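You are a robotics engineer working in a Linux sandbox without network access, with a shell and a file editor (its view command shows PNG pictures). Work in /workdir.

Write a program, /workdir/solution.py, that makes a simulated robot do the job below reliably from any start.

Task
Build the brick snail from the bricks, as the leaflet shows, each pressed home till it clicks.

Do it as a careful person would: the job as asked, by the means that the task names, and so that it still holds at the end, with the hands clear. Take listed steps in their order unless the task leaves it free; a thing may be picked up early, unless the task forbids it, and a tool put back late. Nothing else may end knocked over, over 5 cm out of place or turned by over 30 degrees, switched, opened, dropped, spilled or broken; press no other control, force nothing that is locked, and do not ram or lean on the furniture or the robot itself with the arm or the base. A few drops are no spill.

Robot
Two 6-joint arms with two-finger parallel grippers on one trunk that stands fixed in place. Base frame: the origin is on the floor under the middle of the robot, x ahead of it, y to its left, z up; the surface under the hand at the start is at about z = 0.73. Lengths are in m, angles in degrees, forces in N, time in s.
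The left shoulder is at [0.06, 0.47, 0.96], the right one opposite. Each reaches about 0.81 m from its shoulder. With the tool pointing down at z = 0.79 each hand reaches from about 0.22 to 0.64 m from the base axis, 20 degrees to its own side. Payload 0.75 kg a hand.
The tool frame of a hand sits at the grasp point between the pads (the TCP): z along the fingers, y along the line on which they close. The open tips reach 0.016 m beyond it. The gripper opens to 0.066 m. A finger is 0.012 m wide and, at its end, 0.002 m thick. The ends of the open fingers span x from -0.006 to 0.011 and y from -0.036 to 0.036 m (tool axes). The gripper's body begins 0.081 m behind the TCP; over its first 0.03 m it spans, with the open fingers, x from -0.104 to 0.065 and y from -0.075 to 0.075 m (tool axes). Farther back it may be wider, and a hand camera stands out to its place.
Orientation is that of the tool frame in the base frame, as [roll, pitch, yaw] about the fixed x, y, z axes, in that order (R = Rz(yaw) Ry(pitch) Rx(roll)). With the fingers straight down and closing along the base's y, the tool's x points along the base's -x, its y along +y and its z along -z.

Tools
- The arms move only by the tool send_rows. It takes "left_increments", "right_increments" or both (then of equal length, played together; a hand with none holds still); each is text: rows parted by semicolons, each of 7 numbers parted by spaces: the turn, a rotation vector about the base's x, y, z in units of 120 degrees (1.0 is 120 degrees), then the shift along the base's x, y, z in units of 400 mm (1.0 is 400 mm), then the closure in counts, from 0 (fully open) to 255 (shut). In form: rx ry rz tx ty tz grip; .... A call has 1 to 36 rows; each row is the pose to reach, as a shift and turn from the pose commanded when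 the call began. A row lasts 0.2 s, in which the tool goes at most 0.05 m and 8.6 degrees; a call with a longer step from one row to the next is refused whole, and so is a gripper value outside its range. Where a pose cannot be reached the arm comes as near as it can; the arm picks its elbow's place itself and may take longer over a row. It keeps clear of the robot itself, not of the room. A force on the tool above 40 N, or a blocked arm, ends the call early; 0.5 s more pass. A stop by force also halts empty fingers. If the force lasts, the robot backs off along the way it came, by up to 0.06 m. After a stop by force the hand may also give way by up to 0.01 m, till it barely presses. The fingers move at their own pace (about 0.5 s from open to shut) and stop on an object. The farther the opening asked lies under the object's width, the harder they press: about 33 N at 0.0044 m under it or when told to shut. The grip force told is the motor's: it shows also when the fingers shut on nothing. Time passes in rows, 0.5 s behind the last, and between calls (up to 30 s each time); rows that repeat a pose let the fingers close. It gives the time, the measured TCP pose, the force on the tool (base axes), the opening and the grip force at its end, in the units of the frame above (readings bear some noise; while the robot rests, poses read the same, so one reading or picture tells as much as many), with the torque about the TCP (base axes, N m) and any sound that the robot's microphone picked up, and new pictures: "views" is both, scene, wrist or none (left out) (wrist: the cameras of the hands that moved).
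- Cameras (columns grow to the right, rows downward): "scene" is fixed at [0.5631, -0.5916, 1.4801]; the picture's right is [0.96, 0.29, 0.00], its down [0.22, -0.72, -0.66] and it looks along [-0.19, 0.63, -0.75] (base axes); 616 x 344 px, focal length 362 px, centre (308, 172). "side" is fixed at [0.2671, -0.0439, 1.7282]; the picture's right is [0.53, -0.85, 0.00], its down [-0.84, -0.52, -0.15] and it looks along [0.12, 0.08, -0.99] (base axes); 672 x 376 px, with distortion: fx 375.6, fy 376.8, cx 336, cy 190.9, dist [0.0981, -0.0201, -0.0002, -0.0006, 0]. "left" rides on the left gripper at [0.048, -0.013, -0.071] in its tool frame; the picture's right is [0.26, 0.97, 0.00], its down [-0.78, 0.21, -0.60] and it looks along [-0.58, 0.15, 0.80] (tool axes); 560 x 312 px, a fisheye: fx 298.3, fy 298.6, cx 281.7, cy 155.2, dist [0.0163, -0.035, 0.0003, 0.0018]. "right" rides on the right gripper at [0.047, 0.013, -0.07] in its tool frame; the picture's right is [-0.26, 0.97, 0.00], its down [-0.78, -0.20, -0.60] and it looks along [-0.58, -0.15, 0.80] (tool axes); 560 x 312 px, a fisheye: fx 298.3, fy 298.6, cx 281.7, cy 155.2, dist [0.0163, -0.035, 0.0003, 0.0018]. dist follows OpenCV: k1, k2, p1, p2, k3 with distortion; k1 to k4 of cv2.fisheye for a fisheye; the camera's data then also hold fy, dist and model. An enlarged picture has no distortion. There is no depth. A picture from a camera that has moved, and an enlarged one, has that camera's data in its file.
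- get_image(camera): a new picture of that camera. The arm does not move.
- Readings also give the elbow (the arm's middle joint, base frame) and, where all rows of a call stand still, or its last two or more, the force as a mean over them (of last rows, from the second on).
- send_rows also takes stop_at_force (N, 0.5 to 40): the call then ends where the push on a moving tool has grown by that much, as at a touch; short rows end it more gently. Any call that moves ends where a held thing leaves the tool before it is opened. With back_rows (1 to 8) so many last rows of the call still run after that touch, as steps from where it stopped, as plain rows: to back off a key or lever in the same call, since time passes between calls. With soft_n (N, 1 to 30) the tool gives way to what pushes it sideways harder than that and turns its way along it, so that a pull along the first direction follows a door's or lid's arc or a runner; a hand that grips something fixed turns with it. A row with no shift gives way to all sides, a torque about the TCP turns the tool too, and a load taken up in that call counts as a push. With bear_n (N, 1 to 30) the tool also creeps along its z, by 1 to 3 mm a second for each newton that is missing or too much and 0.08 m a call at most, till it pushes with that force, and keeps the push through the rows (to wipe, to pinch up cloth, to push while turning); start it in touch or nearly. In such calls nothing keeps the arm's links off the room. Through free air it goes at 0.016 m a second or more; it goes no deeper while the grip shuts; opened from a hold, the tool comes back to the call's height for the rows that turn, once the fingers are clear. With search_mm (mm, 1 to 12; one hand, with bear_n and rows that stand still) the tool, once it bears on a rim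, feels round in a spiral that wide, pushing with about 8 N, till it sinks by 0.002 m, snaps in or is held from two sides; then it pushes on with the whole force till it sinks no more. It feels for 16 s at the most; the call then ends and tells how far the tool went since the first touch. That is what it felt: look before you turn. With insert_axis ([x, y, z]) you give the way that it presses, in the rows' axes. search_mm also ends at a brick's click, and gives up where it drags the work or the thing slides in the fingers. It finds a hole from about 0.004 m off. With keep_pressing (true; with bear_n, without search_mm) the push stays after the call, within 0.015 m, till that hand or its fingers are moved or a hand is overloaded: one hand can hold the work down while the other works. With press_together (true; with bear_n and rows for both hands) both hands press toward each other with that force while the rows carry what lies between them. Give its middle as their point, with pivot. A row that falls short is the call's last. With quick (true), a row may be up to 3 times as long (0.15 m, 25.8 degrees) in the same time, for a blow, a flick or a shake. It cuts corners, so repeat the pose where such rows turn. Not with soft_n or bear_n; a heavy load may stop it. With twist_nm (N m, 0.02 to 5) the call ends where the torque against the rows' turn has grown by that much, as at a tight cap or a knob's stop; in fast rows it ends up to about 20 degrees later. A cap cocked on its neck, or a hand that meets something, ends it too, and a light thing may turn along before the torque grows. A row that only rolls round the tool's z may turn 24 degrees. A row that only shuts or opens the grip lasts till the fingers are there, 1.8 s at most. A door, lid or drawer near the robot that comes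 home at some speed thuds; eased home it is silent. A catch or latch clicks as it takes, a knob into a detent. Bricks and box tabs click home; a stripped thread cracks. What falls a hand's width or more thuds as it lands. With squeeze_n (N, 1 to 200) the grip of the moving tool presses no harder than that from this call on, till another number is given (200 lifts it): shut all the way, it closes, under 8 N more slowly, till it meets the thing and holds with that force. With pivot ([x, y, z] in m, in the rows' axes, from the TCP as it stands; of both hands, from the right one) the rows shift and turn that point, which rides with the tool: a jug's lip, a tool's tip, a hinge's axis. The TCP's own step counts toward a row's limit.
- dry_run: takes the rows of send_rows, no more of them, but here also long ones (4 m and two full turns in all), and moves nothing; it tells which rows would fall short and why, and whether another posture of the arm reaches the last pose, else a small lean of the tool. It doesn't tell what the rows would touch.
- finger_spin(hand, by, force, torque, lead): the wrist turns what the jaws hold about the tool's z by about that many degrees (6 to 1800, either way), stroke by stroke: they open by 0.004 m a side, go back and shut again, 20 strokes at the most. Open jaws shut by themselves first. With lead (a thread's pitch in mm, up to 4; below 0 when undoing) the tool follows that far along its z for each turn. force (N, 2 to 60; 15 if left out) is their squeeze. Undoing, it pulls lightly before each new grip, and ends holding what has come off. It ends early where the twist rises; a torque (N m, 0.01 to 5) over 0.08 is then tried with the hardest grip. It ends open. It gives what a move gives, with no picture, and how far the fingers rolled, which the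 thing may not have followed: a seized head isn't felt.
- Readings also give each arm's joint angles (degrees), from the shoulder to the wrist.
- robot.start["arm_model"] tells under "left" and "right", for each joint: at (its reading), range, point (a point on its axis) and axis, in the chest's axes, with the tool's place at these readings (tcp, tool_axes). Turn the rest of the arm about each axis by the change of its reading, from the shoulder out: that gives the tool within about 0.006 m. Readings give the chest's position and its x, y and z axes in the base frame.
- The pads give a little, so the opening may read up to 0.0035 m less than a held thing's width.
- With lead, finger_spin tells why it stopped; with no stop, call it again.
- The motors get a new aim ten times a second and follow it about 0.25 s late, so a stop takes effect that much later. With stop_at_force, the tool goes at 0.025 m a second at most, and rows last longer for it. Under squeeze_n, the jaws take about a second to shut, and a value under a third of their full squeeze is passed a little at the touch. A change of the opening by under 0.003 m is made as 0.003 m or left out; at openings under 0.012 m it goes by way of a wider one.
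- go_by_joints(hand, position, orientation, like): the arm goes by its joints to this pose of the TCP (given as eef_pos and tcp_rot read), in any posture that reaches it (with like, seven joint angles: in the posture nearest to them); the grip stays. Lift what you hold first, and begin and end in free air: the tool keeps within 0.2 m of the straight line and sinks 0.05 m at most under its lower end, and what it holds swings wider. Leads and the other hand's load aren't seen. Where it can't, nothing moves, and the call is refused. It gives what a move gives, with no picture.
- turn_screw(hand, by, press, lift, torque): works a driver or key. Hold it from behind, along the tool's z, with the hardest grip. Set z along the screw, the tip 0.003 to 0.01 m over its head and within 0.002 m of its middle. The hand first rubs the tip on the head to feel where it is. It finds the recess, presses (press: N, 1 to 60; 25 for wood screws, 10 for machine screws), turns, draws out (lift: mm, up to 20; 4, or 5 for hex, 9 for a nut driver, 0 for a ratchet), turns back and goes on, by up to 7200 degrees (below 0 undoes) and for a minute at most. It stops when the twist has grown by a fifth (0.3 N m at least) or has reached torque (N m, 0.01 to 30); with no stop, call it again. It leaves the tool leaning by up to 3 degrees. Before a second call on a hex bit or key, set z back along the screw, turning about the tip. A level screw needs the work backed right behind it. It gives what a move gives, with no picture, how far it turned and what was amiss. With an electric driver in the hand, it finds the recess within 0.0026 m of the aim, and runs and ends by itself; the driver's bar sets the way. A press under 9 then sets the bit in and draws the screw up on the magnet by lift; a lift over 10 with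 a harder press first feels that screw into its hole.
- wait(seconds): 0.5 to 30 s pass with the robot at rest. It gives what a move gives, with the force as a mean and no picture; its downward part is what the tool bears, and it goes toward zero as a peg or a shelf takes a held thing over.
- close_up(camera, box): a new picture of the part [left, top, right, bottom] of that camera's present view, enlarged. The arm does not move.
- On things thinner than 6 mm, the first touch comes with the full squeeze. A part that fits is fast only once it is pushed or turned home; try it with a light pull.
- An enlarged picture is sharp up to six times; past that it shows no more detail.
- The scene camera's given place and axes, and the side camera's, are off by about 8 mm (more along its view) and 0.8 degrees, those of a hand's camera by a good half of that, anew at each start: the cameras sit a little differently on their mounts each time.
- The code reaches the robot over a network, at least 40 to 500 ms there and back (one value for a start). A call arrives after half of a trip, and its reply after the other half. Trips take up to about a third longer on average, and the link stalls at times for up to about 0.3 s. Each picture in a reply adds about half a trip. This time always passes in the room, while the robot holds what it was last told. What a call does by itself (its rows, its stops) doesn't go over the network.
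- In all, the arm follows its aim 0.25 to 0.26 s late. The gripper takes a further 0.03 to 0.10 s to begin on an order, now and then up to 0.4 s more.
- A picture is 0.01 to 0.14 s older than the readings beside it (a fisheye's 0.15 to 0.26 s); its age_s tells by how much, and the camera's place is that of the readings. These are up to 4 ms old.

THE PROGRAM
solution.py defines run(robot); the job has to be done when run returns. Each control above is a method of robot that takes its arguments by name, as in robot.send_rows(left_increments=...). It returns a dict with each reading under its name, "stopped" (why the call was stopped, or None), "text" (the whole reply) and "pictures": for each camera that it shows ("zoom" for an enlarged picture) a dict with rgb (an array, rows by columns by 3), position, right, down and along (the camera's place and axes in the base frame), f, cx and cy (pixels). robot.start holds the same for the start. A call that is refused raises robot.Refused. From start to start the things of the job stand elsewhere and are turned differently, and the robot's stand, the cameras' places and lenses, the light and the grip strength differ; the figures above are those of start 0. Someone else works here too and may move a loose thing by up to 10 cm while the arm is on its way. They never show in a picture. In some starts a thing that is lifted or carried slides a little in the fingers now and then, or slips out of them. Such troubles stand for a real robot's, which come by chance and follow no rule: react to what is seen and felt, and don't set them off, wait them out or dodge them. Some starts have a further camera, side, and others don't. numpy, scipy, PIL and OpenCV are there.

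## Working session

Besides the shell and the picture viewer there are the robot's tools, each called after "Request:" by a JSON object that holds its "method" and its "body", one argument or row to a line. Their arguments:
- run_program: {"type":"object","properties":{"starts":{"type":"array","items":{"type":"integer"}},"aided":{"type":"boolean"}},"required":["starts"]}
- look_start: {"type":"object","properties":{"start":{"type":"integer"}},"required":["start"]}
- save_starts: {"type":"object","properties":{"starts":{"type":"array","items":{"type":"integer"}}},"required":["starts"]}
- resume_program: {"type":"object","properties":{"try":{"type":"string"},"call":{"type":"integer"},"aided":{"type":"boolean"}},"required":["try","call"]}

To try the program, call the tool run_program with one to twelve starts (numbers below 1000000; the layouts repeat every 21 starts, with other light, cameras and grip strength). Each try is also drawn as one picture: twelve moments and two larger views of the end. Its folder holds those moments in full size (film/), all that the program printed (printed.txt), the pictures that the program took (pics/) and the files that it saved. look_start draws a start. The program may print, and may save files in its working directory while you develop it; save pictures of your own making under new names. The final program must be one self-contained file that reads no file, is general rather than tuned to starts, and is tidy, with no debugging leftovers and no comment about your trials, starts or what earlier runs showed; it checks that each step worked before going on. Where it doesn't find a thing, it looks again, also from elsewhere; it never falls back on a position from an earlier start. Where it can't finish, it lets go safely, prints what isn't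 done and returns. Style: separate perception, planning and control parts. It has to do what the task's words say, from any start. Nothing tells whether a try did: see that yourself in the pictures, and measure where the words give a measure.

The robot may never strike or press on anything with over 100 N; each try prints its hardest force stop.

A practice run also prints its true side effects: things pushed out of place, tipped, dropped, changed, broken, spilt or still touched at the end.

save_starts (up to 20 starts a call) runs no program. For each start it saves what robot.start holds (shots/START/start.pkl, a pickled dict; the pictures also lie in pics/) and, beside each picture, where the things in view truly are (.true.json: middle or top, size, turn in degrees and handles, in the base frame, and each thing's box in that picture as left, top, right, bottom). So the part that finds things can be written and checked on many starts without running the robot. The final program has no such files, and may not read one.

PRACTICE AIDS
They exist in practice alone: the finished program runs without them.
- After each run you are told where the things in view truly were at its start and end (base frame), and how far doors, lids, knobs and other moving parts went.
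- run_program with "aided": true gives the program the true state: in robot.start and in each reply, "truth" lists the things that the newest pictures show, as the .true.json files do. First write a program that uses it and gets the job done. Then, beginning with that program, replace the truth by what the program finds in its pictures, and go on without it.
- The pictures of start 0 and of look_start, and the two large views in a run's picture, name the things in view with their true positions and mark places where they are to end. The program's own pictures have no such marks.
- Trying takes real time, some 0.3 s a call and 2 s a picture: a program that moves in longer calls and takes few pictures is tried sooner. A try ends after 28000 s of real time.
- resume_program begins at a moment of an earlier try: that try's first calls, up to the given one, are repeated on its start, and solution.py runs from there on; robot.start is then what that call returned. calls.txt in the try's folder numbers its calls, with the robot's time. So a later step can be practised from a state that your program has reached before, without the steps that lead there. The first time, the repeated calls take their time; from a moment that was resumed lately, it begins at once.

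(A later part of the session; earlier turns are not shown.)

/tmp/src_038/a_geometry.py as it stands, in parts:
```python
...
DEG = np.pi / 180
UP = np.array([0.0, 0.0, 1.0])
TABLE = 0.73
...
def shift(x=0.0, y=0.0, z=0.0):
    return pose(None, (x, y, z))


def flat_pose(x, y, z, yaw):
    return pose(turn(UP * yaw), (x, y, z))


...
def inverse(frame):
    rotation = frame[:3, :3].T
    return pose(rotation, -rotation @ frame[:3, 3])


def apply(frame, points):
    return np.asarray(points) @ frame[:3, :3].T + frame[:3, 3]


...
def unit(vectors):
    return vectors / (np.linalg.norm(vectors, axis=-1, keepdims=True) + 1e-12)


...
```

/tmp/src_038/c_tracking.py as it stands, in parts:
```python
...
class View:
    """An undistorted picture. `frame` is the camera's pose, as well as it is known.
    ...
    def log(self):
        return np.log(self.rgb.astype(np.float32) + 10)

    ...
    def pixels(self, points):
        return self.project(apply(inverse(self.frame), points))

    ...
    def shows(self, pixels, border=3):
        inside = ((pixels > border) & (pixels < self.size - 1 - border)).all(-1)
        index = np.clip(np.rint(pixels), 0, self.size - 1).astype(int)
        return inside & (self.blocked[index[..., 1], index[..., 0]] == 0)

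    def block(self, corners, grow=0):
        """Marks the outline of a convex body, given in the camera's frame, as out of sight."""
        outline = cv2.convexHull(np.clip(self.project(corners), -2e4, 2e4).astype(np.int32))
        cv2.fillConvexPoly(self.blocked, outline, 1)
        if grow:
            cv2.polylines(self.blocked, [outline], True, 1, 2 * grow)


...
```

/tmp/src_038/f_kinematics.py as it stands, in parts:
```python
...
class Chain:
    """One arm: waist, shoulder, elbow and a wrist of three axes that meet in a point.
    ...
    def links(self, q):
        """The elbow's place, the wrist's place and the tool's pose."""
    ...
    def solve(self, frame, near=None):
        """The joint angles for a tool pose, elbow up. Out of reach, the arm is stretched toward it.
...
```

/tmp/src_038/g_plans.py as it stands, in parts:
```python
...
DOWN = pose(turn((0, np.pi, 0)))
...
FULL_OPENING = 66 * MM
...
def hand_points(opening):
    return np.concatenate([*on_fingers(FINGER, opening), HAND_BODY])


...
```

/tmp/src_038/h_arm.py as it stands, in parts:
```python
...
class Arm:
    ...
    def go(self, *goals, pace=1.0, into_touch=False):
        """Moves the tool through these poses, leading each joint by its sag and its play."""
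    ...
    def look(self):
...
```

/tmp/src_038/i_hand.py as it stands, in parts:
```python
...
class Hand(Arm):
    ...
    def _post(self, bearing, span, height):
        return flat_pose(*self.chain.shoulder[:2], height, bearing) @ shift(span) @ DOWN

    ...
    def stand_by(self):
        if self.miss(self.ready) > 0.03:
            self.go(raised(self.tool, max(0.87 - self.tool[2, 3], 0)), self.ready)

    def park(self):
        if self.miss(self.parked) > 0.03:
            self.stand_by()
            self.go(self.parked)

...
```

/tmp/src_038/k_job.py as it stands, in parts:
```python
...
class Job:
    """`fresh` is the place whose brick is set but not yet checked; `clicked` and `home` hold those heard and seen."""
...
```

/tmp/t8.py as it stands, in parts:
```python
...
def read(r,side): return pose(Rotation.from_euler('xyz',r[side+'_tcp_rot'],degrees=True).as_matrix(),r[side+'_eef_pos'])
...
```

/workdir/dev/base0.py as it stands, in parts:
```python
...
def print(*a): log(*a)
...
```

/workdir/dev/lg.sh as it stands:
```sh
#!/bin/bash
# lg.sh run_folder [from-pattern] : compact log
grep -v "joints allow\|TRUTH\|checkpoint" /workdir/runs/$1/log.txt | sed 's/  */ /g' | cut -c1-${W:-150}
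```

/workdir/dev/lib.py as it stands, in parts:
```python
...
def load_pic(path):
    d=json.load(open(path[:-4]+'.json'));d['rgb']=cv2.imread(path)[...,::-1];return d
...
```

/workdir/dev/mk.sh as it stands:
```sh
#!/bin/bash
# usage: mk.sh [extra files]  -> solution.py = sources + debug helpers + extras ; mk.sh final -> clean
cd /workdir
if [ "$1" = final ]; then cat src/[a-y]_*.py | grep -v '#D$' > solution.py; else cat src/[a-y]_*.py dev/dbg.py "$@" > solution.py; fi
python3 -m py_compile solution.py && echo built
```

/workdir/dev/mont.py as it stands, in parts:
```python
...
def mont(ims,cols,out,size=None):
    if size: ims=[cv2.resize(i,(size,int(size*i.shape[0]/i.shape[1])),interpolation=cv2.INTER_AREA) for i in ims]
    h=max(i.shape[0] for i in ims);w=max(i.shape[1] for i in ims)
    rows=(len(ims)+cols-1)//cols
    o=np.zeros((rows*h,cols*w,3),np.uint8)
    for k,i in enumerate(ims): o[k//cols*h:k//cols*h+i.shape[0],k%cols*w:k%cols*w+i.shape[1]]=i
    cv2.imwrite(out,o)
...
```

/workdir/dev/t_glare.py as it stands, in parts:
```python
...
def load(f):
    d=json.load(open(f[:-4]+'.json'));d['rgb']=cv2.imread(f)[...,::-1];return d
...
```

View /tmp/m.jpg

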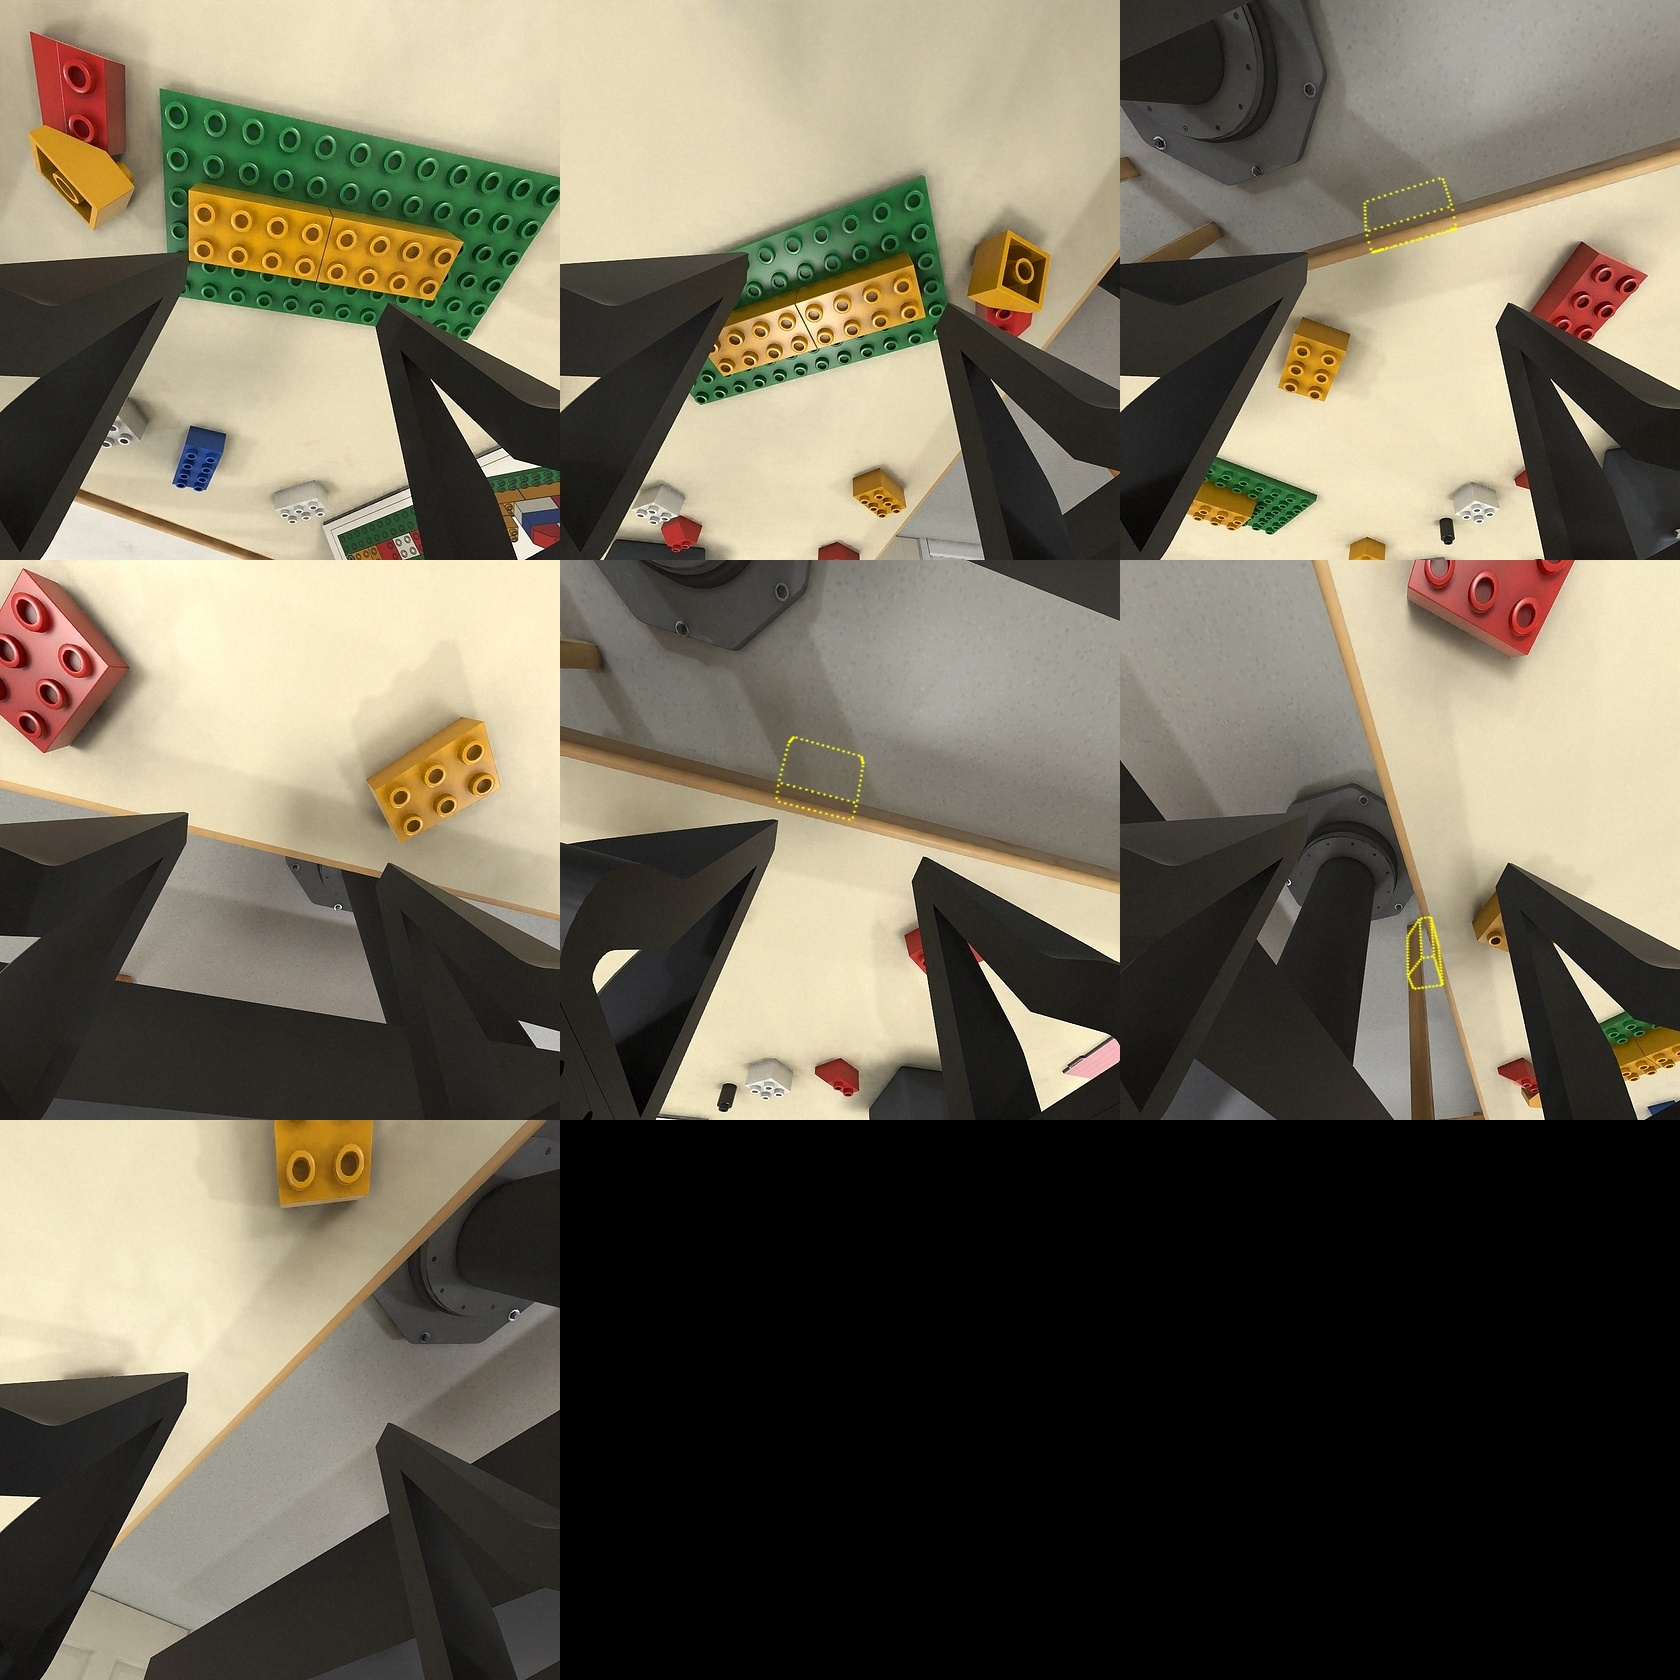

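View /tmp/t.jpg

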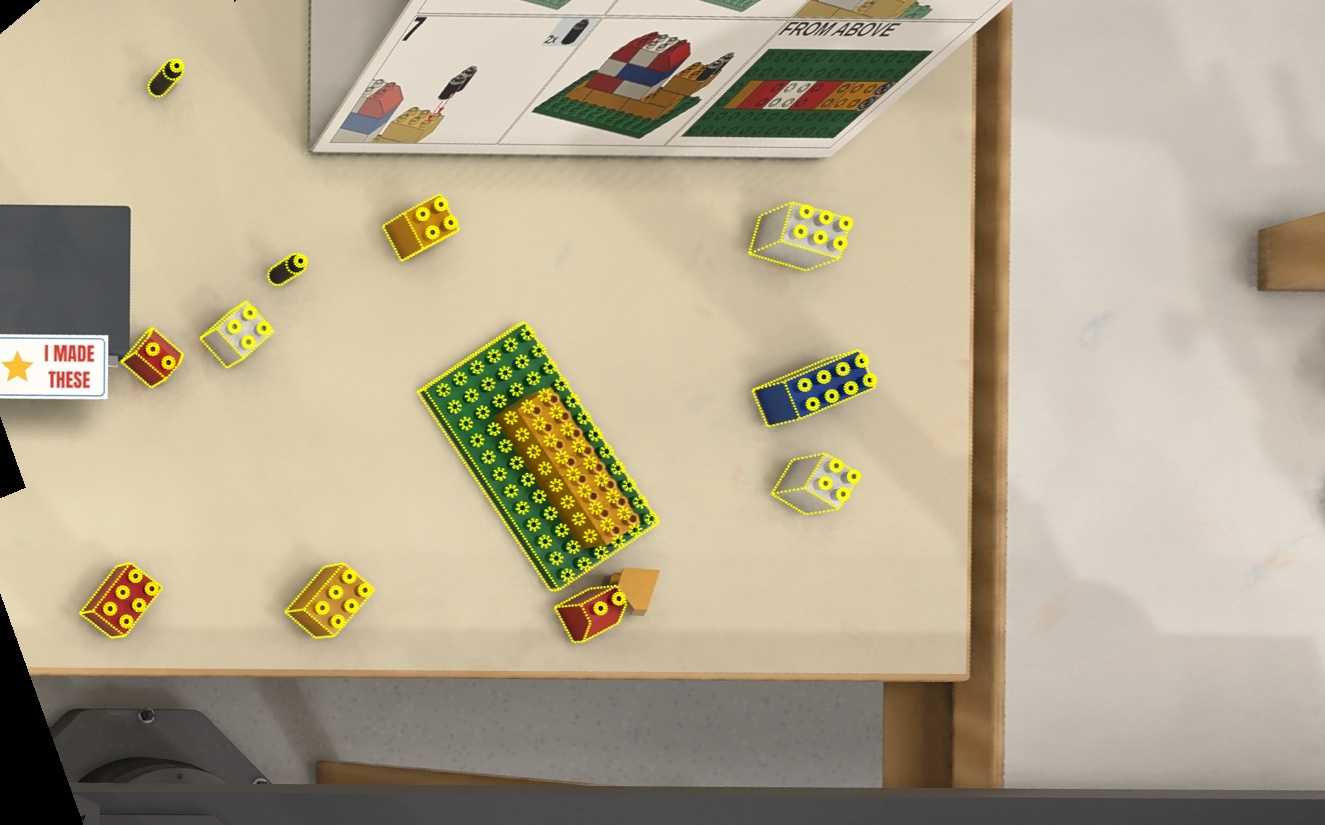

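```bash
cd /workdir && for s in 222 223; do echo "=== $s"; n=$(W=200 dev/lg.sh 039_start$s | grep -n "SOUND.*pop" | head -1 | cut -d: -f1); W=170 dev/lg.sh 039_start$s | sed -n "$((n-24)),$((n+4))p"; W=170 dev/lg.sh 039_start$s | tail -n +$n | grep "=====\|SETBACK\|SET \|MEND\|TOP\|misfit\|SOUND"; done
```

```text
=== 222
 push 2.0 [1.19, -0.02, 9.77] sync [-0.095 0.297 0.121] xyz [355.868 219.69 823.498] w 0.0145
 push 3.2 [0.97, 0.2, 13.9] sync [0.144 0.465 0.035] xyz [355.867 219.693 823.395] w 0.0145
 push 4.4 [0.82, 0.2, 15.62] sync [ 0.142 0.526 -0.053] xyz [355.87 219.694 823.396] w 0.0145
 push 5.6000000000000005 [0.49, 2.07, 15.7] sync [ 0.071 0.246 -0.192] xyz [355.87 219.694 823.396] w 0.0145
 push 0 [-1.64, 1.46, -0.9] sync [-0.096 -0.367 -0.28 ] xyz [356.062 220.196 823.591] w 0.0145
 go [ -0.4 1.1 0.0 | 0.3 -0.0 0.1] t 1057 w 0.0145 [3.17, -2.92, -2.98] sync [0.576 0.08 1.62 ]
 held 0.62 n51 [ -0.1 0.1 0.0 | -0.2 -0.3 0.0]
 hang? 0.26 [ 7.1 6.5 10.9 | -6.5 0.4 1.2]
 sight plate 12 rise 0 0.69 0.76 n1063 [ -0.1 -0.1 0.2 | -0.0 0.0 -0.0]
 pic 106 site
 REL [ -0.6 -0.4 3.0 | -0.1 -0.0 -0.1]
 push 2.0 [2.57, -1.79, 10.42] sync [0.059 0.736 0.352] xyz [356.065 218.451 823.195] w 0.0145
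 push 3.2 [1.74, -0.4, 14.14] sync [0.2 0.521 0.334] xyz [356.166 218.452 823.196] w 0.0145
 push 4.4 [-0.24, 1.55, 13.81] sync [-0.008 0.234 -0.244] xyz [356.171 218.549 823.199] w 0.0145
 push 5.6000000000000005 [0.53, 1.31, 15.96] sync [ 0.091 0.304 -0.144] xyz [356.171 218.549 823.199] w 0.0145
 push 0 [0.76, -1.05, 2.36] sync [0.239 0.363 0.473] xyz [356.069 218.352 823.196] w 0.0145
 go [ 0.4 2.1 0.6 | 0.0 -0.1 0.0] t 1070 w 0.0145 [3.71, -3.08, -2.8] sync [0.403 0.338 1.459]
 held 0.65 n51 [ 0.1 -0.1 -0.1 | 0.1 0.2 0.1]
 hang? 0.27 [ 7.4 5.8 12.3 | -5.8 0.6 1.2]
 sight plate 12 rise 0 0.68 0.75 n1080 [ -0.2 0.0 -0.0 | 0.0 0.0 -0.1]
 pic 107 site
 REL [ 0.2 -0.3 2.2 | 0.2 -0.1 -0.1]
 push 2.0 [1.07, 0.12, 8.77] sync [-0.099 0.125 0.334] xyz [356.435 219.298 823.389] w 0.0145
 push 3.2 [1.28, -0.51, 10.33] sync [-0.114 0.273 0.367] xyz [356.435 219.298 823.389] w 0.0145
 SOUND heard: pop
 push 4.4 [1.75, -0.17, 13.16] sync [-0.005 0.609 0.583] xyz [356.444 219.397 823.394] w 0.0145
 push 0 [1.72, -1.17, 4.7] sync [0.383 0.521 0.106] xyz [356.645 219.101 823.393] w 0.0145
SETBACK a brick of the model has come loose
 go [ -0.7 -0.0 -1.7 | -0.1 0.1 -0.1] t 1080 w 0.0145 [0.04, -0.04, -3.71] sync [ 0.575 0.341 -0.199]
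 SOUND heard: pop
SETBACK a brick of the model has come loose
===== black round
 misfit yellow 2x3 brick 0.82 n285 [ 0.0 -0.0 0.5 | -0.1 0.7 0.0]
 SOUND heard: click
 MEND yellow 2x3 brick heard: click
 SOUND heard: click
 SET black round attempts 4 heard: click
 SOUND heard: pop
 misfit yellow 2x3 brick 0.79 n232 [ -0.0 -0.0 -0.4 | 0.1 0.7 -0.1]
 MEND yellow 2x3 brick 
 misfit red 2x2 slope 0.70 n120 [ -0.0 0.1 0.1 | 0.2 -0.2 0.0]
 MEND red 2x2 slope 
 misfit white 2x2 brick 0.83 n182 [ -0.0 0.0 0.3 | 0.0 -0.1 0.0]
 MEND white 2x2 brick 
 misfit red 2x2 slope 0.66 n109 [ -0.8 -0.2 0.6 | -0.1 0.4 -0.0]
 MEND red 2x2 slope 
 misfit black round 0.66 n77 [ -0.2 -0.1 1.2 | -1.0 -0.7 -0.0]
 SOUND heard: click
 MEND black round heard: click
 misfit black round 0.64 n77 [ -0.1 -0.0 0.7 | -0.0 -0.4 -0.0]
===== black round
 SOUND heard: click
 SET black round attempts 6 heard: click
 misfit black round 0.61 n66 [ -0.3 0.0 0.5 | -0.7 0.5 -0.0]
=== 223
 go [ -0.7 0.6 1.3 | 0.2 0.2 -0.2] t 890 w 0.0143 [-0.79, 0.89, 6.34] sync [-0.415 -0.129 -0.006]
 go [ 0.5 -1.6 4.3 | -0.3 -0.1 -0.1] t 892 w 0.0143 [-2.35, 3.48, 10.72] sync [-0.345 0.069 -1.412]
 go [ 0.2 0.6 0.6 | 0.1 0.1 -0.1] t 895 w 0.0235 [1.01, -2.34, -3.56] sync [0.604 0.062 1.111]
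 go [ 1.7 -1.6 1.6 | 0.2 -0.9 0.1] t 900 w 0.0235 [4.77, -1.06, -0.03] sync [0.272 0.157 1.442]
PICK black round [ 0.317 -0.004] 0.12 0.0316
 go [ -0.7 1.3 0.7 | 0.2 -0.3 0.1] t 905 w 0.0321 [-3.61, -7.07, 0.97] sync [-1.16 -0.082 -2.248]
 sight round 1 rise 0 0.71 0.83 n77 [ 8.9 6.3 -1.6 | -0.2 0.1 1.4]
 pic 80 locate
 go [ -1.0 0.5 0.0 | 0.0 -0.1 -0.3] t 908 w 0.0321 [-3.64, -6.87, 1.9] sync [-1.084 -0.157 -2.474]
 sight round 1 rise 0 0.65 0.79 n77 [ -0.0 -0.0 0.5 | 0.2 0.1 0.7]
 pic 81 locate
 go [ -1.3 -0.1 -0.2 | -0.1 -0.0 -0.2] t 910 w 0.0321 [0.21, 0.61, 2.18] sync [-0.736 -0.1 0.173]
 go [ -0.3 1.0 0.5 | 0.0 -0.1 -0.2] t 911 w 0.0321 [-1.03, -1.92, 2.37] sync [-0.748 -0.256 -0.617]
 shut 0.0143 29.8
 go [ 0.7 1.3 2.3 | 0.3 -0.2 0.0] t 915 w 0.0143 [2.41, 5.08, -3.47] sync [0.597 0.649 1.668]
 held 0.68 n53 [ -0.7 -0.4 0.1 | 0.5 0.7 -0.0]
 go [ -0.1 -0.4 -0.4 | -0.2 -0.1 -0.1] t 919 w 0.0143 [5.58, 6.65, -1.7] sync [0.896 0.256 2.82 ]
 held 0.55 n51 [ 0.1 -0.1 -0.0 | 0.2 0.5 -0.0]
 sight plate 12 rise 0 0.76 0.87 n1867 [ 2.3 -5.6 1.4 | -0.6 0.2 0.3]
 pic 82 site
 go [ -0.1 0.2 0.4 | -0.2 0.1 0.1] t 923 w 0.0143 [0.46, 0.92, 1.91] sync [-0.613 -0.452 0.549]
 held 0.51 n52 [ 0.0 -0.0 -0.0 | 0.1 0.1 -0.0]
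 sight plate 12 rise 0 0.75 0.87 n1451 [ 0.1 0.2 0.1 | 0.0 -0.0 -0.0]
 pic 83 site
 SOUND heard: pop
 REL [ 0.8 0.3 2.9 | 0.1 0.2 -0.1]
 push 2.0 [-0.35, 0.76, 6.9] sync [-0.49 0.452 -0.038] xyz [412.554 -86.426 825.111] w 0.0143
 push 0 [3.56, 4.44, -0.42] sync [0.133 0.33 1.606] xyz [413.341 -86.754 825.308] w 0.0143
SETBACK a brick of the model has come loose
 SOUND heard: pop
SETBACK a brick of the model has come loose
===== black round
 misfit yellow 2x3 brick 0.71 n270 [ 0.5 0.0 -0.2 | 0.2 2.2 -0.1]
 SOUND heard: click
 MEND yellow 2x3 brick heard: click
 SOUND heard: click
 SET black round attempts 2 heard: click
 misfit black round 0.67 n66 [ -0.2 0.1 0.0 | -0.4 0.5 0.0]
===== black round
 SOUND heard: pop
 SET black round attempts 3 heard: pop
 misfit yellow 2x3 brick 0.77 n176 [ -0.1 -0.1 0.1 | -0.1 0.7 -0.3]
 SOUND heard: click
 MEND yellow 2x3 brick heard: click
 misfit black round 0.76 n57 [ 0.1 0.0 -0.0 | 0.2 1.1 -0.0]
 SOUND heard: click
 SOUND heard: pop
 TOP heard: clickheard: pop
 misfit yellow 2x3 brick 0.80 n205 [ 0.0 -0.2 0.4 | -0.9 0.6 0.2]
 SOUND heard: click
 MEND yellow 2x3 brick heard: click
 misfit black round 0.65 n69 [ 0.2 -0.0 0.5 | 0.1 0.8 0.0]
```

```bash
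cd /workdir && cat dev/lib.py dev/sub.py; head -30 runs/039_start219/calls.txt; python3 - <<'EOF'
import pickle
st=pickle.load(open('shots/0/start.pkl','rb'))
m=st['arm_model']['right']
for k in m: print(k,m[k])
EOF
cat runs/039_start219/pics/009_zoom.json
```

```text
import glob,sys,pickle,json,time,os
src=''.join(open(f).read() for f in sorted(glob.glob('/workdir/src/[a-y]_*.py')))
open('/tmp/_all.py','w').write(src)
exec(compile(src,'/tmp/_all.py','exec'))
sys.path.insert(0,'/workdir')
from dev.mont import mont
np.set_printoptions(precision=3,suppress=True,linewidth=200)
def log(*a): pass
def save(*a): pass
def kind_of(name):
    if 'plate' in name: return PLATE
    if 'sloped' in name: return SLOPE
    if 'round' in name: return ROUND
    for k,v in (('by-two',TWO),('by-three',THREE),('by-four',FOUR)):
        if k in name: return v
def true_pose(t):
    return flat_pose(t['centre'][0],t['centre'][1],t['foot_top_z'][0],t['yaw']*DEG)
def draw(view,bodies,frame,img=None,col=(0,255,255),screens=(),k=1):
    if img is None: img=cv2.resize(np.ascontiguousarray(view.rgb[...,::-1]),None,fx=k,fy=k,interpolation=cv2.INTER_CUBIC)
    e=edges_in_sight(view,bodies,frame,screens)
    for p in view.project(apply(frame,e.point)):
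        p=(p+.5)*k-.5
        cv2.circle(img,tuple(np.rint(p*16).astype(int)),14,col,-1,cv2.LINE_AA,4)
    return img
def fmt(d): return '[%6.1f %6.1f %6.1f | %5.1f %5.1f %5.1f]'%(*(d[:3]/MM),*(d[3:]/DEG))
from dev.plot import plot
BGR=dict(yellow=(0,190,240),red=(0,0,220),white=(200,200,200),blue=(220,60,0),black=(0,0,0),green=(60,160,40))
def draw_layout(L,title='',k=450,extra=()):
    im=np.full((int(.7*k),int(1.1*k),3),255,np.uint8)
    P=lambda p:np.rint(np.stack([(.58-p[...,1])*k,(.82-p[...,0])*k],-1)).astype(np.int32)
    g=L.ground.grid[::2,::2].reshape(-1,3)
    for p in P(g[L.ground.room(g)>0]): cv2.circle(im,tuple(p),3,(225,240,245),-1)
    for p in P(g[L.ground.gap(g)<=0]): cv2.circle(im,tuple(p),2,(90,90,90),-1)
    for y in(.47,-.47):
        for r in(.57,.70): cv2.circle(im,tuple(P(np.array([.06,y]))),int(r*k),(180,180,180),1)
    def box(c,col,th=-1):
        q=P(apply(c.pose,box_corners((*-c.half,0),(*c.half,0))))
        cv2.drawContours(im,[cv2.convexHull(q)],-1,col,th)
    for p in [L.plate]+L.loose: box(column_of(p.kind,p.pose),BGR[p.colour])
    for b in L.built: box(column_of(b.kind,L.plate.pose@b.pose),BGR[b.colour])
    for c in extra: box(c,(255,0,255),1)
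    cv2.putText(im,title,(5,15),0,.5,(0,0,0));return im
def load_pic(path):
    d=json.load(open(path[:-4]+'.json'));d['rgb']=cv2.imread(path)[...,::-1];return d
def nominal_mount(s,side):
    d=pickle.load(open(f'/workdir/shots/{s}/start.pkl','rb'))
    tool=pose(Rotation.from_euler('xyz',d[side+'_tcp_rot'],degrees=True).as_matrix(),d[side+'_eef_pos'])
    return inverse(tool)@View(d['pictures'][side]).frame
def draw_fingers(v,mount,opening,img=None,col=(0,255,255)):
    if img is None: img=np.ascontiguousarray(v.rgb[...,::-1]).copy()
    for p in v.project(finger_outline(v,mount,opening)[0]): cv2.circle(img,tuple(np.rint(p*16).astype(int)),16,col,-1,cv2.LINE_AA,4)
    return img
def draw_top(*a): pass
KINDS=[TWO,THREE,FOUR,SLOPE,ROUND,PLATE]
def load_ck(path):
    state=pickle.load(open(path,'rb'));d=pickle.load(open('/workdir/shots/0/start.pkl','rb'))
    C=[Chain(d['arm_model'][s],shift(0,0,.96)) for s in('left','right')]
    for c,g in zip(C,state['gives']): c.bias=g[2]
    L=Layout();L.plate=Piece('green',PLATE,state['plate']);L.built=[LEAFLET[k] for k in state['built']]
    L.loose=[Piece(c,KINDS[k],p) for c,k,p in state['loose']];G=L.ground=Ground.__new__(Ground)
    G.__dict__.update({k:(v.astype(np.float32) if v.dtype!=bool else v) for k,v in state['ground'].items()})
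    G.grid=np.stack(np.broadcast_arrays(np.arange(AREA_NEAR,AREA_FAR,G.CELL)[:,None],np.arange(-AREA_SIDE,AREA_SIDE,G.CELL),TABLE),-1)
    G.blocks=[Column(*b) for b in state.get('blocks',[])];G.litter=[]
    return C,(None if state['builder'] is None else C[state['builder']]),L
def sub(path, a, b):
    path='/workdir/'+path
    s=open(path).read()
    assert s.count(a)==1, (path,a,s.count(a))
    open(path,'w').write(s.replace(a,b))
def between(path, a, b, new):
    path='/workdir/'+path
    s=open(path).read()
    assert s.count(a)==1, (path,a,s.count(a))
    i=s.index(a); j=s.index(b,i+1) if b else len(s)
    open(path,'w').write(s[:i]+new+s[j:])
1 2.9 s send_rows
2 4.0 s go_by_joints
3 7.8 s send_rows
4 11.8 s send_rows
5 12.8 s go_by_joints
6 16.6 s send_rows
7 17.0 s close_up
8 17.4 s close_up
9 17.9 s close_up
10 18.4 s close_up
11 18.8 s close_up
12 19.3 s close_up
13 19.8 s close_up
14 20.2 s close_up
15 20.7 s close_up
16 55.1 s send_rows
17 56.5 s send_rows
18 58.8 s send_rows
19 59.1 s close_up
20 75.7 s send_rows
21 76.0 s close_up
22 108.8 s send_rows
23 109.1 s close_up
24 133.9 s send_rows
25 134.2 s close_up
26 159.8 s send_rows
27 160.1 s close_up
28 173.7 s send_rows
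29 177.5 s send_rows
30 181.7 s send_rows
at [51.83, 15.61, 0.0, 79.75, -0.07, 85.5, 51.56]
range [[-175.0, 175.0], [-104.0, 70.0], [0.0, 0.0], [2.0, 178.0], [-175.0, 175.0], [-105.0, 126.0], [-175.0, 175.0]]
point [[0.06, -0.47, -0.0481], [0.06, -0.47, 0.0], [0.06, -0.47, 0.0], [0.1453, -0.3614, 0.2729], [0.2684, -0.2049, 0.2542], [0.3299, -0.1266, 0.2448], [0.3291, -0.1279, 0.1401]]
axis [[0.0, 0.0, 1.0], [-0.7861, 0.618, 0.0], [0.0, 0.0, 0.0], [-0.7861, 0.618, 0.0], [0.6153, 0.7827, -0.0935], [-0.7862, 0.618, -0.0011], [-0.0084, -0.0126, -0.9999]]
slides [False, False, False, False, False, False, False]
tcp [0.3283, -0.1291, 0.0451]
tool_axes [[-1.0, -0.0039, 0.0077], [-0.004, 0.9999, -0.0125], [-0.0076, -0.0126, -0.9999]]
{"position": [-0.2007, -0.8555, 1.5393], "right": [0.832, -0.5547, 0.0], "down": [-0.3095, -0.4643, -0.8298], "along": [0.4603, 0.6905, -0.558], "f": 2310.3, "cx": 694.2, "cy": 348.0, "age_s": 0.045}
```

```bash
cd /workdir && cat > dev/t_arm.py <<'EOF'
exec(open('/workdir/dev/lib.py').read())
BALL=unit(np.array([p for p in itertools.product((-1,0,1),repeat=3) if any(p)],float))
def bodies(chain,q):
    elbow,wrist,tool=chain.links(q)
    joints=[(chain.shoulder-0.1*UP,0.07),(chain.shoulder,0.06),(elbow,0.065),(wrist,0.06)]
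    out=[np.r_[a+r*BALL,b+s*BALL] for (a,r),(b,s) in zip(joints,joints[1:])]
    out.append(np.r_[wrist+0.06*BALL,apply(tool,hand_points(FULL_OPENING))])
    return out
ims=[]
for s in (17,23,24,32,28,36):
    st=pickle.load(open(f'shots/{s}/start.pkl','rb'));v=View(st['pictures']['scene']);im=cv2.resize(v.rgb[...,::-1],None,fx=1.5,fy=1.5)
    for side in('left','right'):
        c=Chain(st['arm_model'][side],shift(0,0,.96));q=np.array(st[side+'_joint angles'])[c.used]*DEG
        for b in bodies(c,q):
            cv2.polylines(im,[cv2.convexHull((v.pixels(b)*1.5).astype(np.int32))],True,(0,255,255),1)
    ims.append(im)
mont(ims,2,'/tmp/m.jpg')
EOF
python3 dev/t_arm.py
```

```text
(no output)
```

View /tmp/m.jpg

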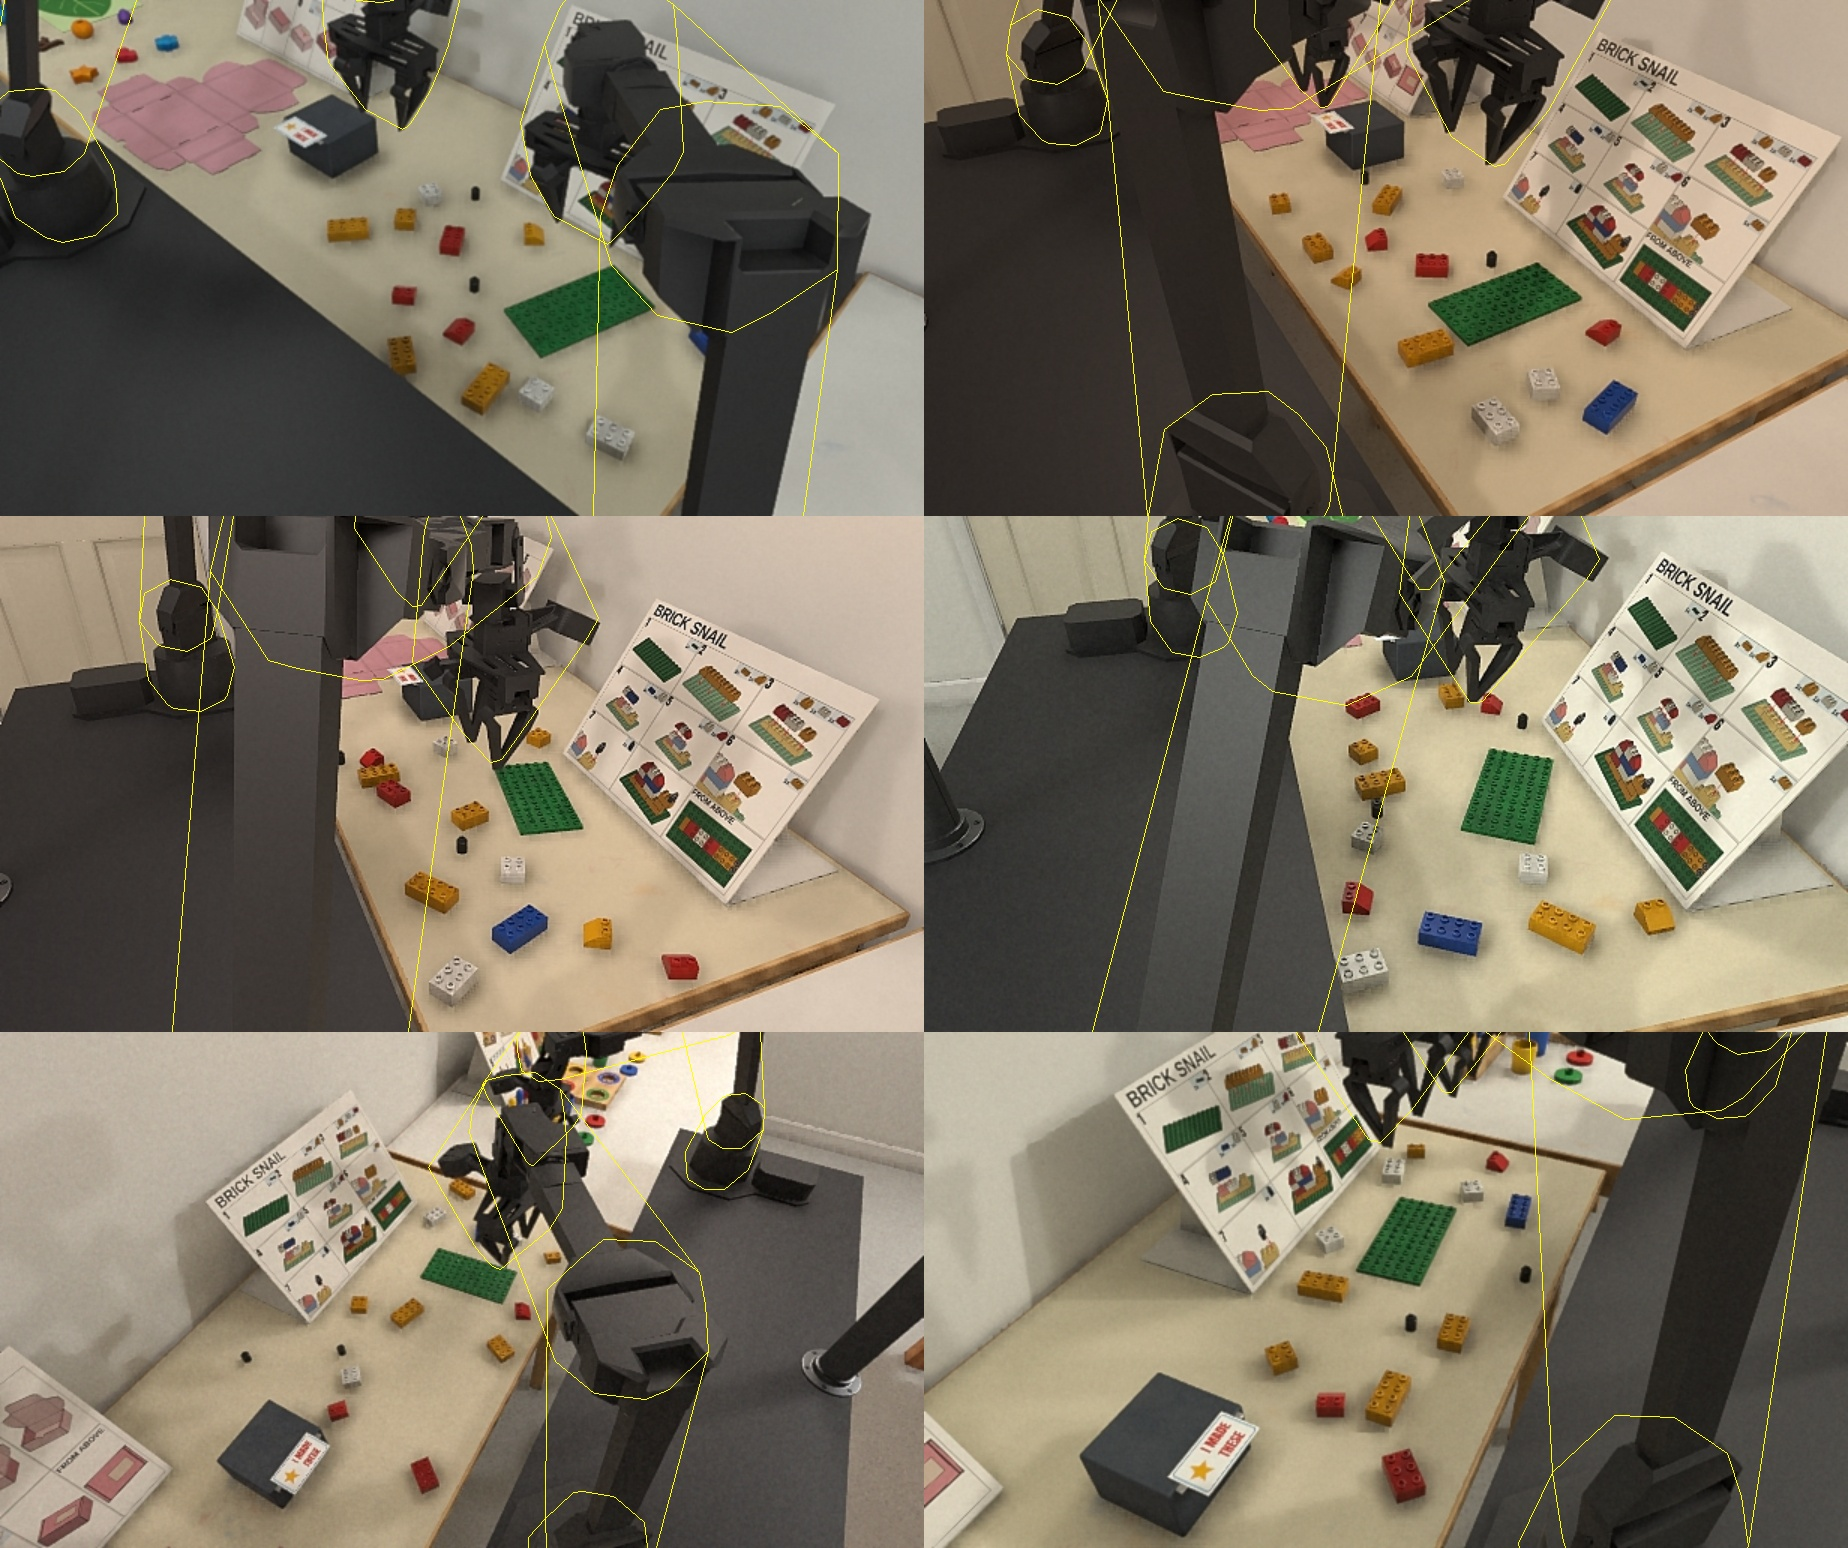

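```bash
cd /workdir && cat > dev/t_arm.py <<'EOF'
exec(open('/workdir/dev/lib.py').read())
BALL=unit(np.array([p for p in itertools.product((-1,0,1),repeat=3) if any(p)],float))
def bodies(chain,q):
    elbow,wrist,tool=chain.links(q)
    corner=chain.links(q-(0,chain.crook,0,0,0,0))[0]
    rods=[(chain.shoulder-0.1*UP,chain.shoulder,0.06),(chain.shoulder,corner,0.033),(corner-0.015*unit(corner-chain.shoulder),elbow,0.056),(elbow,wrist,0.05)]
    out=[np.r_[a+r*BALL,b+r*BALL] for a,b,r in rods]
    out.append(np.r_[wrist+0.06*BALL,apply(tool,hand_points(FULL_OPENING))])
    return out
ims=[]
for s in (17,23,24,32,28,36):
    st=pickle.load(open(f'shots/{s}/start.pkl','rb'));v=View(st['pictures']['scene']);im=cv2.resize(v.rgb[...,::-1],None,fx=1.,fy=1.)
    for side in('left','right'):
        c=Chain(st['arm_model'][side],shift(0,0,.96));q=np.array(st[side+'_joint angles'])[c.used]*DEG
        for b in bodies(c,q):
            cv2.polylines(im,[cv2.convexHull((v.pixels(b)*1.).astype(np.int32))],True,(0,255,255),1)
    ims.append(im)
mont(ims,2,'/tmp/m.jpg')
grid=np.array(list(itertools.product(np.linspace(.2,.74,28),np.linspace(-.45,.45,46),[TABLE])))
def post(c,b,span,h): return flat_pose(*c.shoulder[:2],h,-b*DEG*np.sign(c.shoulder[1]))@shift(span)@DOWN
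def hid(v,c,tool):
    v.blocked[:]=0
    for b in bodies(c,c.solve(tool)): v.block(apply(inverse(v.frame),b))
    return ~v.shows(v.pixels(grid),0)
C=[Chain(st['arm_model'][s],shift(0,0,.96)) for s in('left','right')]
pics=[(s,pickle.load(open(f'shots/{s}/start.pkl','rb'))['pictures']) for s in range(42)]
views=[(s,k,View(p[k])) for s,p in pics for k in('scene','side')]+[(d[-3:],'scene',View(load_pic(d+'/pics/000_scene.png'))) for d in glob.glob('runs/039_*')]
cands=[(b,span,.95) for b in(-10,15,40,62) for span in(.25,.52)]
for s,k,v in views:
    v.blocked[:]=0;inside=v.shows(v.pixels(grid),0);out=[]
    for c in C:
        h=hid(v,c,post(c,-70,.22,.98))&inside;r=[int(h.sum())]
        H=[hid(v,c,post(c,*p)) for p in cands]
        while True:
            j=int(np.argmin([(h&x).sum() for x in H]))
            if h.sum()-(h&H[j]).sum()<8: break
            h=h&H[j];r+=[cands[j][:2],int(h.sum())]
        out.append(r)
    if out[0][0]+out[1][0]>0: print(s,k,'inside',inside.sum(),out)
EOF
python3 dev/t_arm.py
```

```text
8 scene inside 1288 [[0], [34, (-10, 0.25), 0]]
17 scene inside 1249 [[0], [588, (-10, 0.52), 11, (40, 0.52), 0]]
23 scene inside 1276 [[0], [1229, (62, 0.52), 218, (-10, 0.52), 1]]
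24 scene inside 1156 [[0], [933, (62, 0.52), 161, (-10, 0.52), 0]]
25 scene inside 1272 [[80, (15, 0.25), 0], [0]]
32 scene inside 1085 [[0], [23, (15, 0.25), 0]]
33 scene inside 1288 [[26, (-10, 0.25), 0], [0]]
36 scene inside 1284 [[307, (62, 0.52), 19, (-10, 0.52), 0], [0]]
229 scene inside 1261 [[0], [551, (62, 0.52), 0]]
219 scene inside 1283 [[0], [1052, (-10, 0.52), 166, (62, 0.52), 24]]
```

View /tmp/m.jpg

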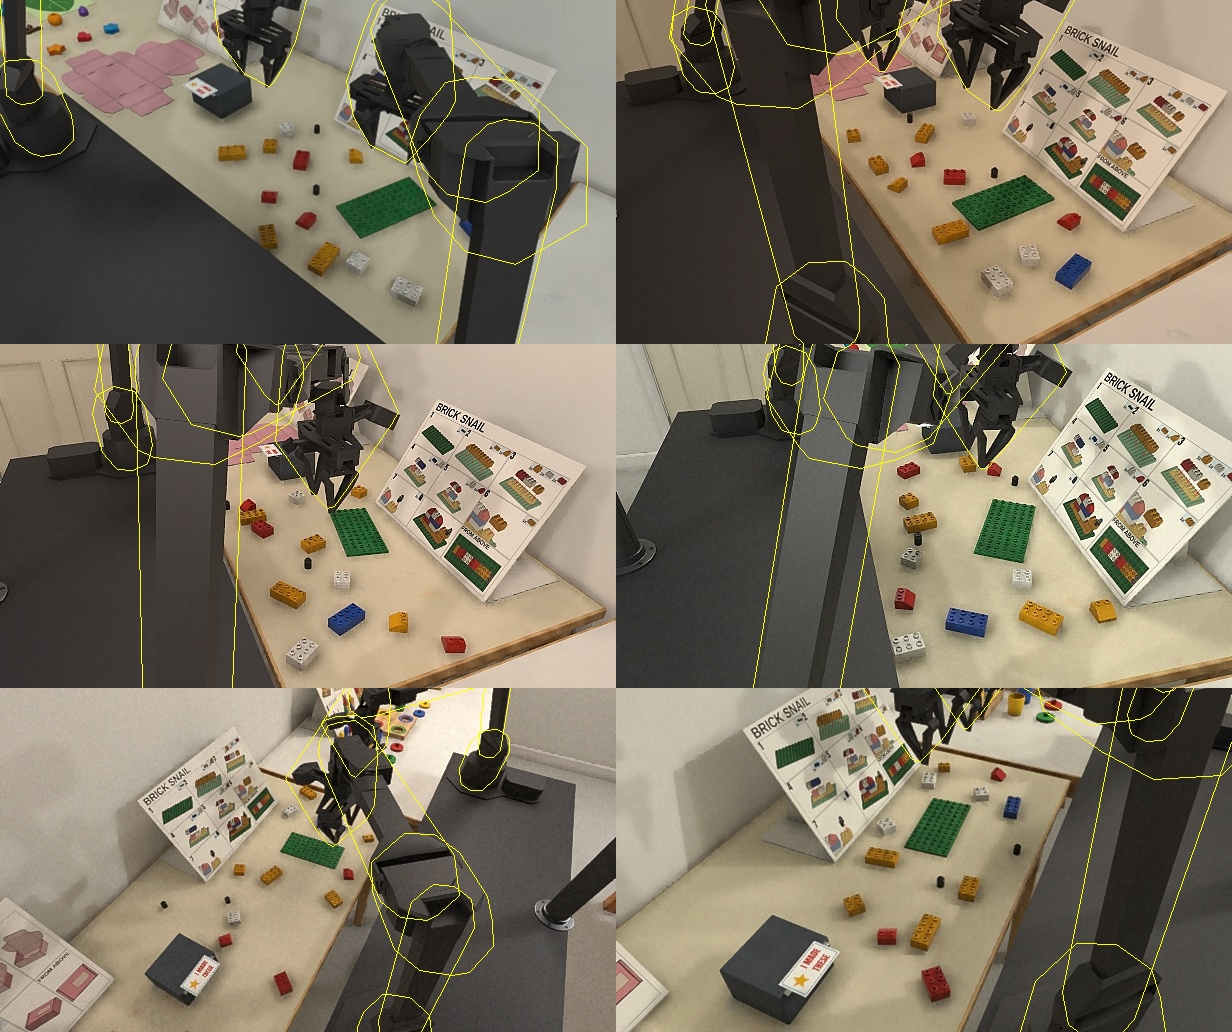

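```bash
cd /workdir && cat > dev/e_look.py <<'EOF'

def run(robot):
    job=Job(robot);out={}
    for hand in job.hands: hand.park()
    for hand in job.hands:
        hand.stand_by();o=np.sign(hand.chain.shoulder[1])
        for h in (0.93,1.0):
            for span,bs in ((.25,(-10,15,40,62)),(.39,(62,40,15,-10)),(.52,(-10,15,40,62))):
                for b in bs:
                    try: hand.go(hand._post(-b*DEG*o,span,h))
                    except Setback as e: log('SETBACK',e);continue
                    v=hand.look();out[hand.side,h,span,b]=dict(rgb=v.rgb,f=v.focal,centre=v.centre,frame=v.frame,blocked=v.blocked)
        hand.park()
    pickle.dump(out,open('looks.pkl','wb'))
EOF
dev/mk.sh dev/e_look.py
```

```text
built
```

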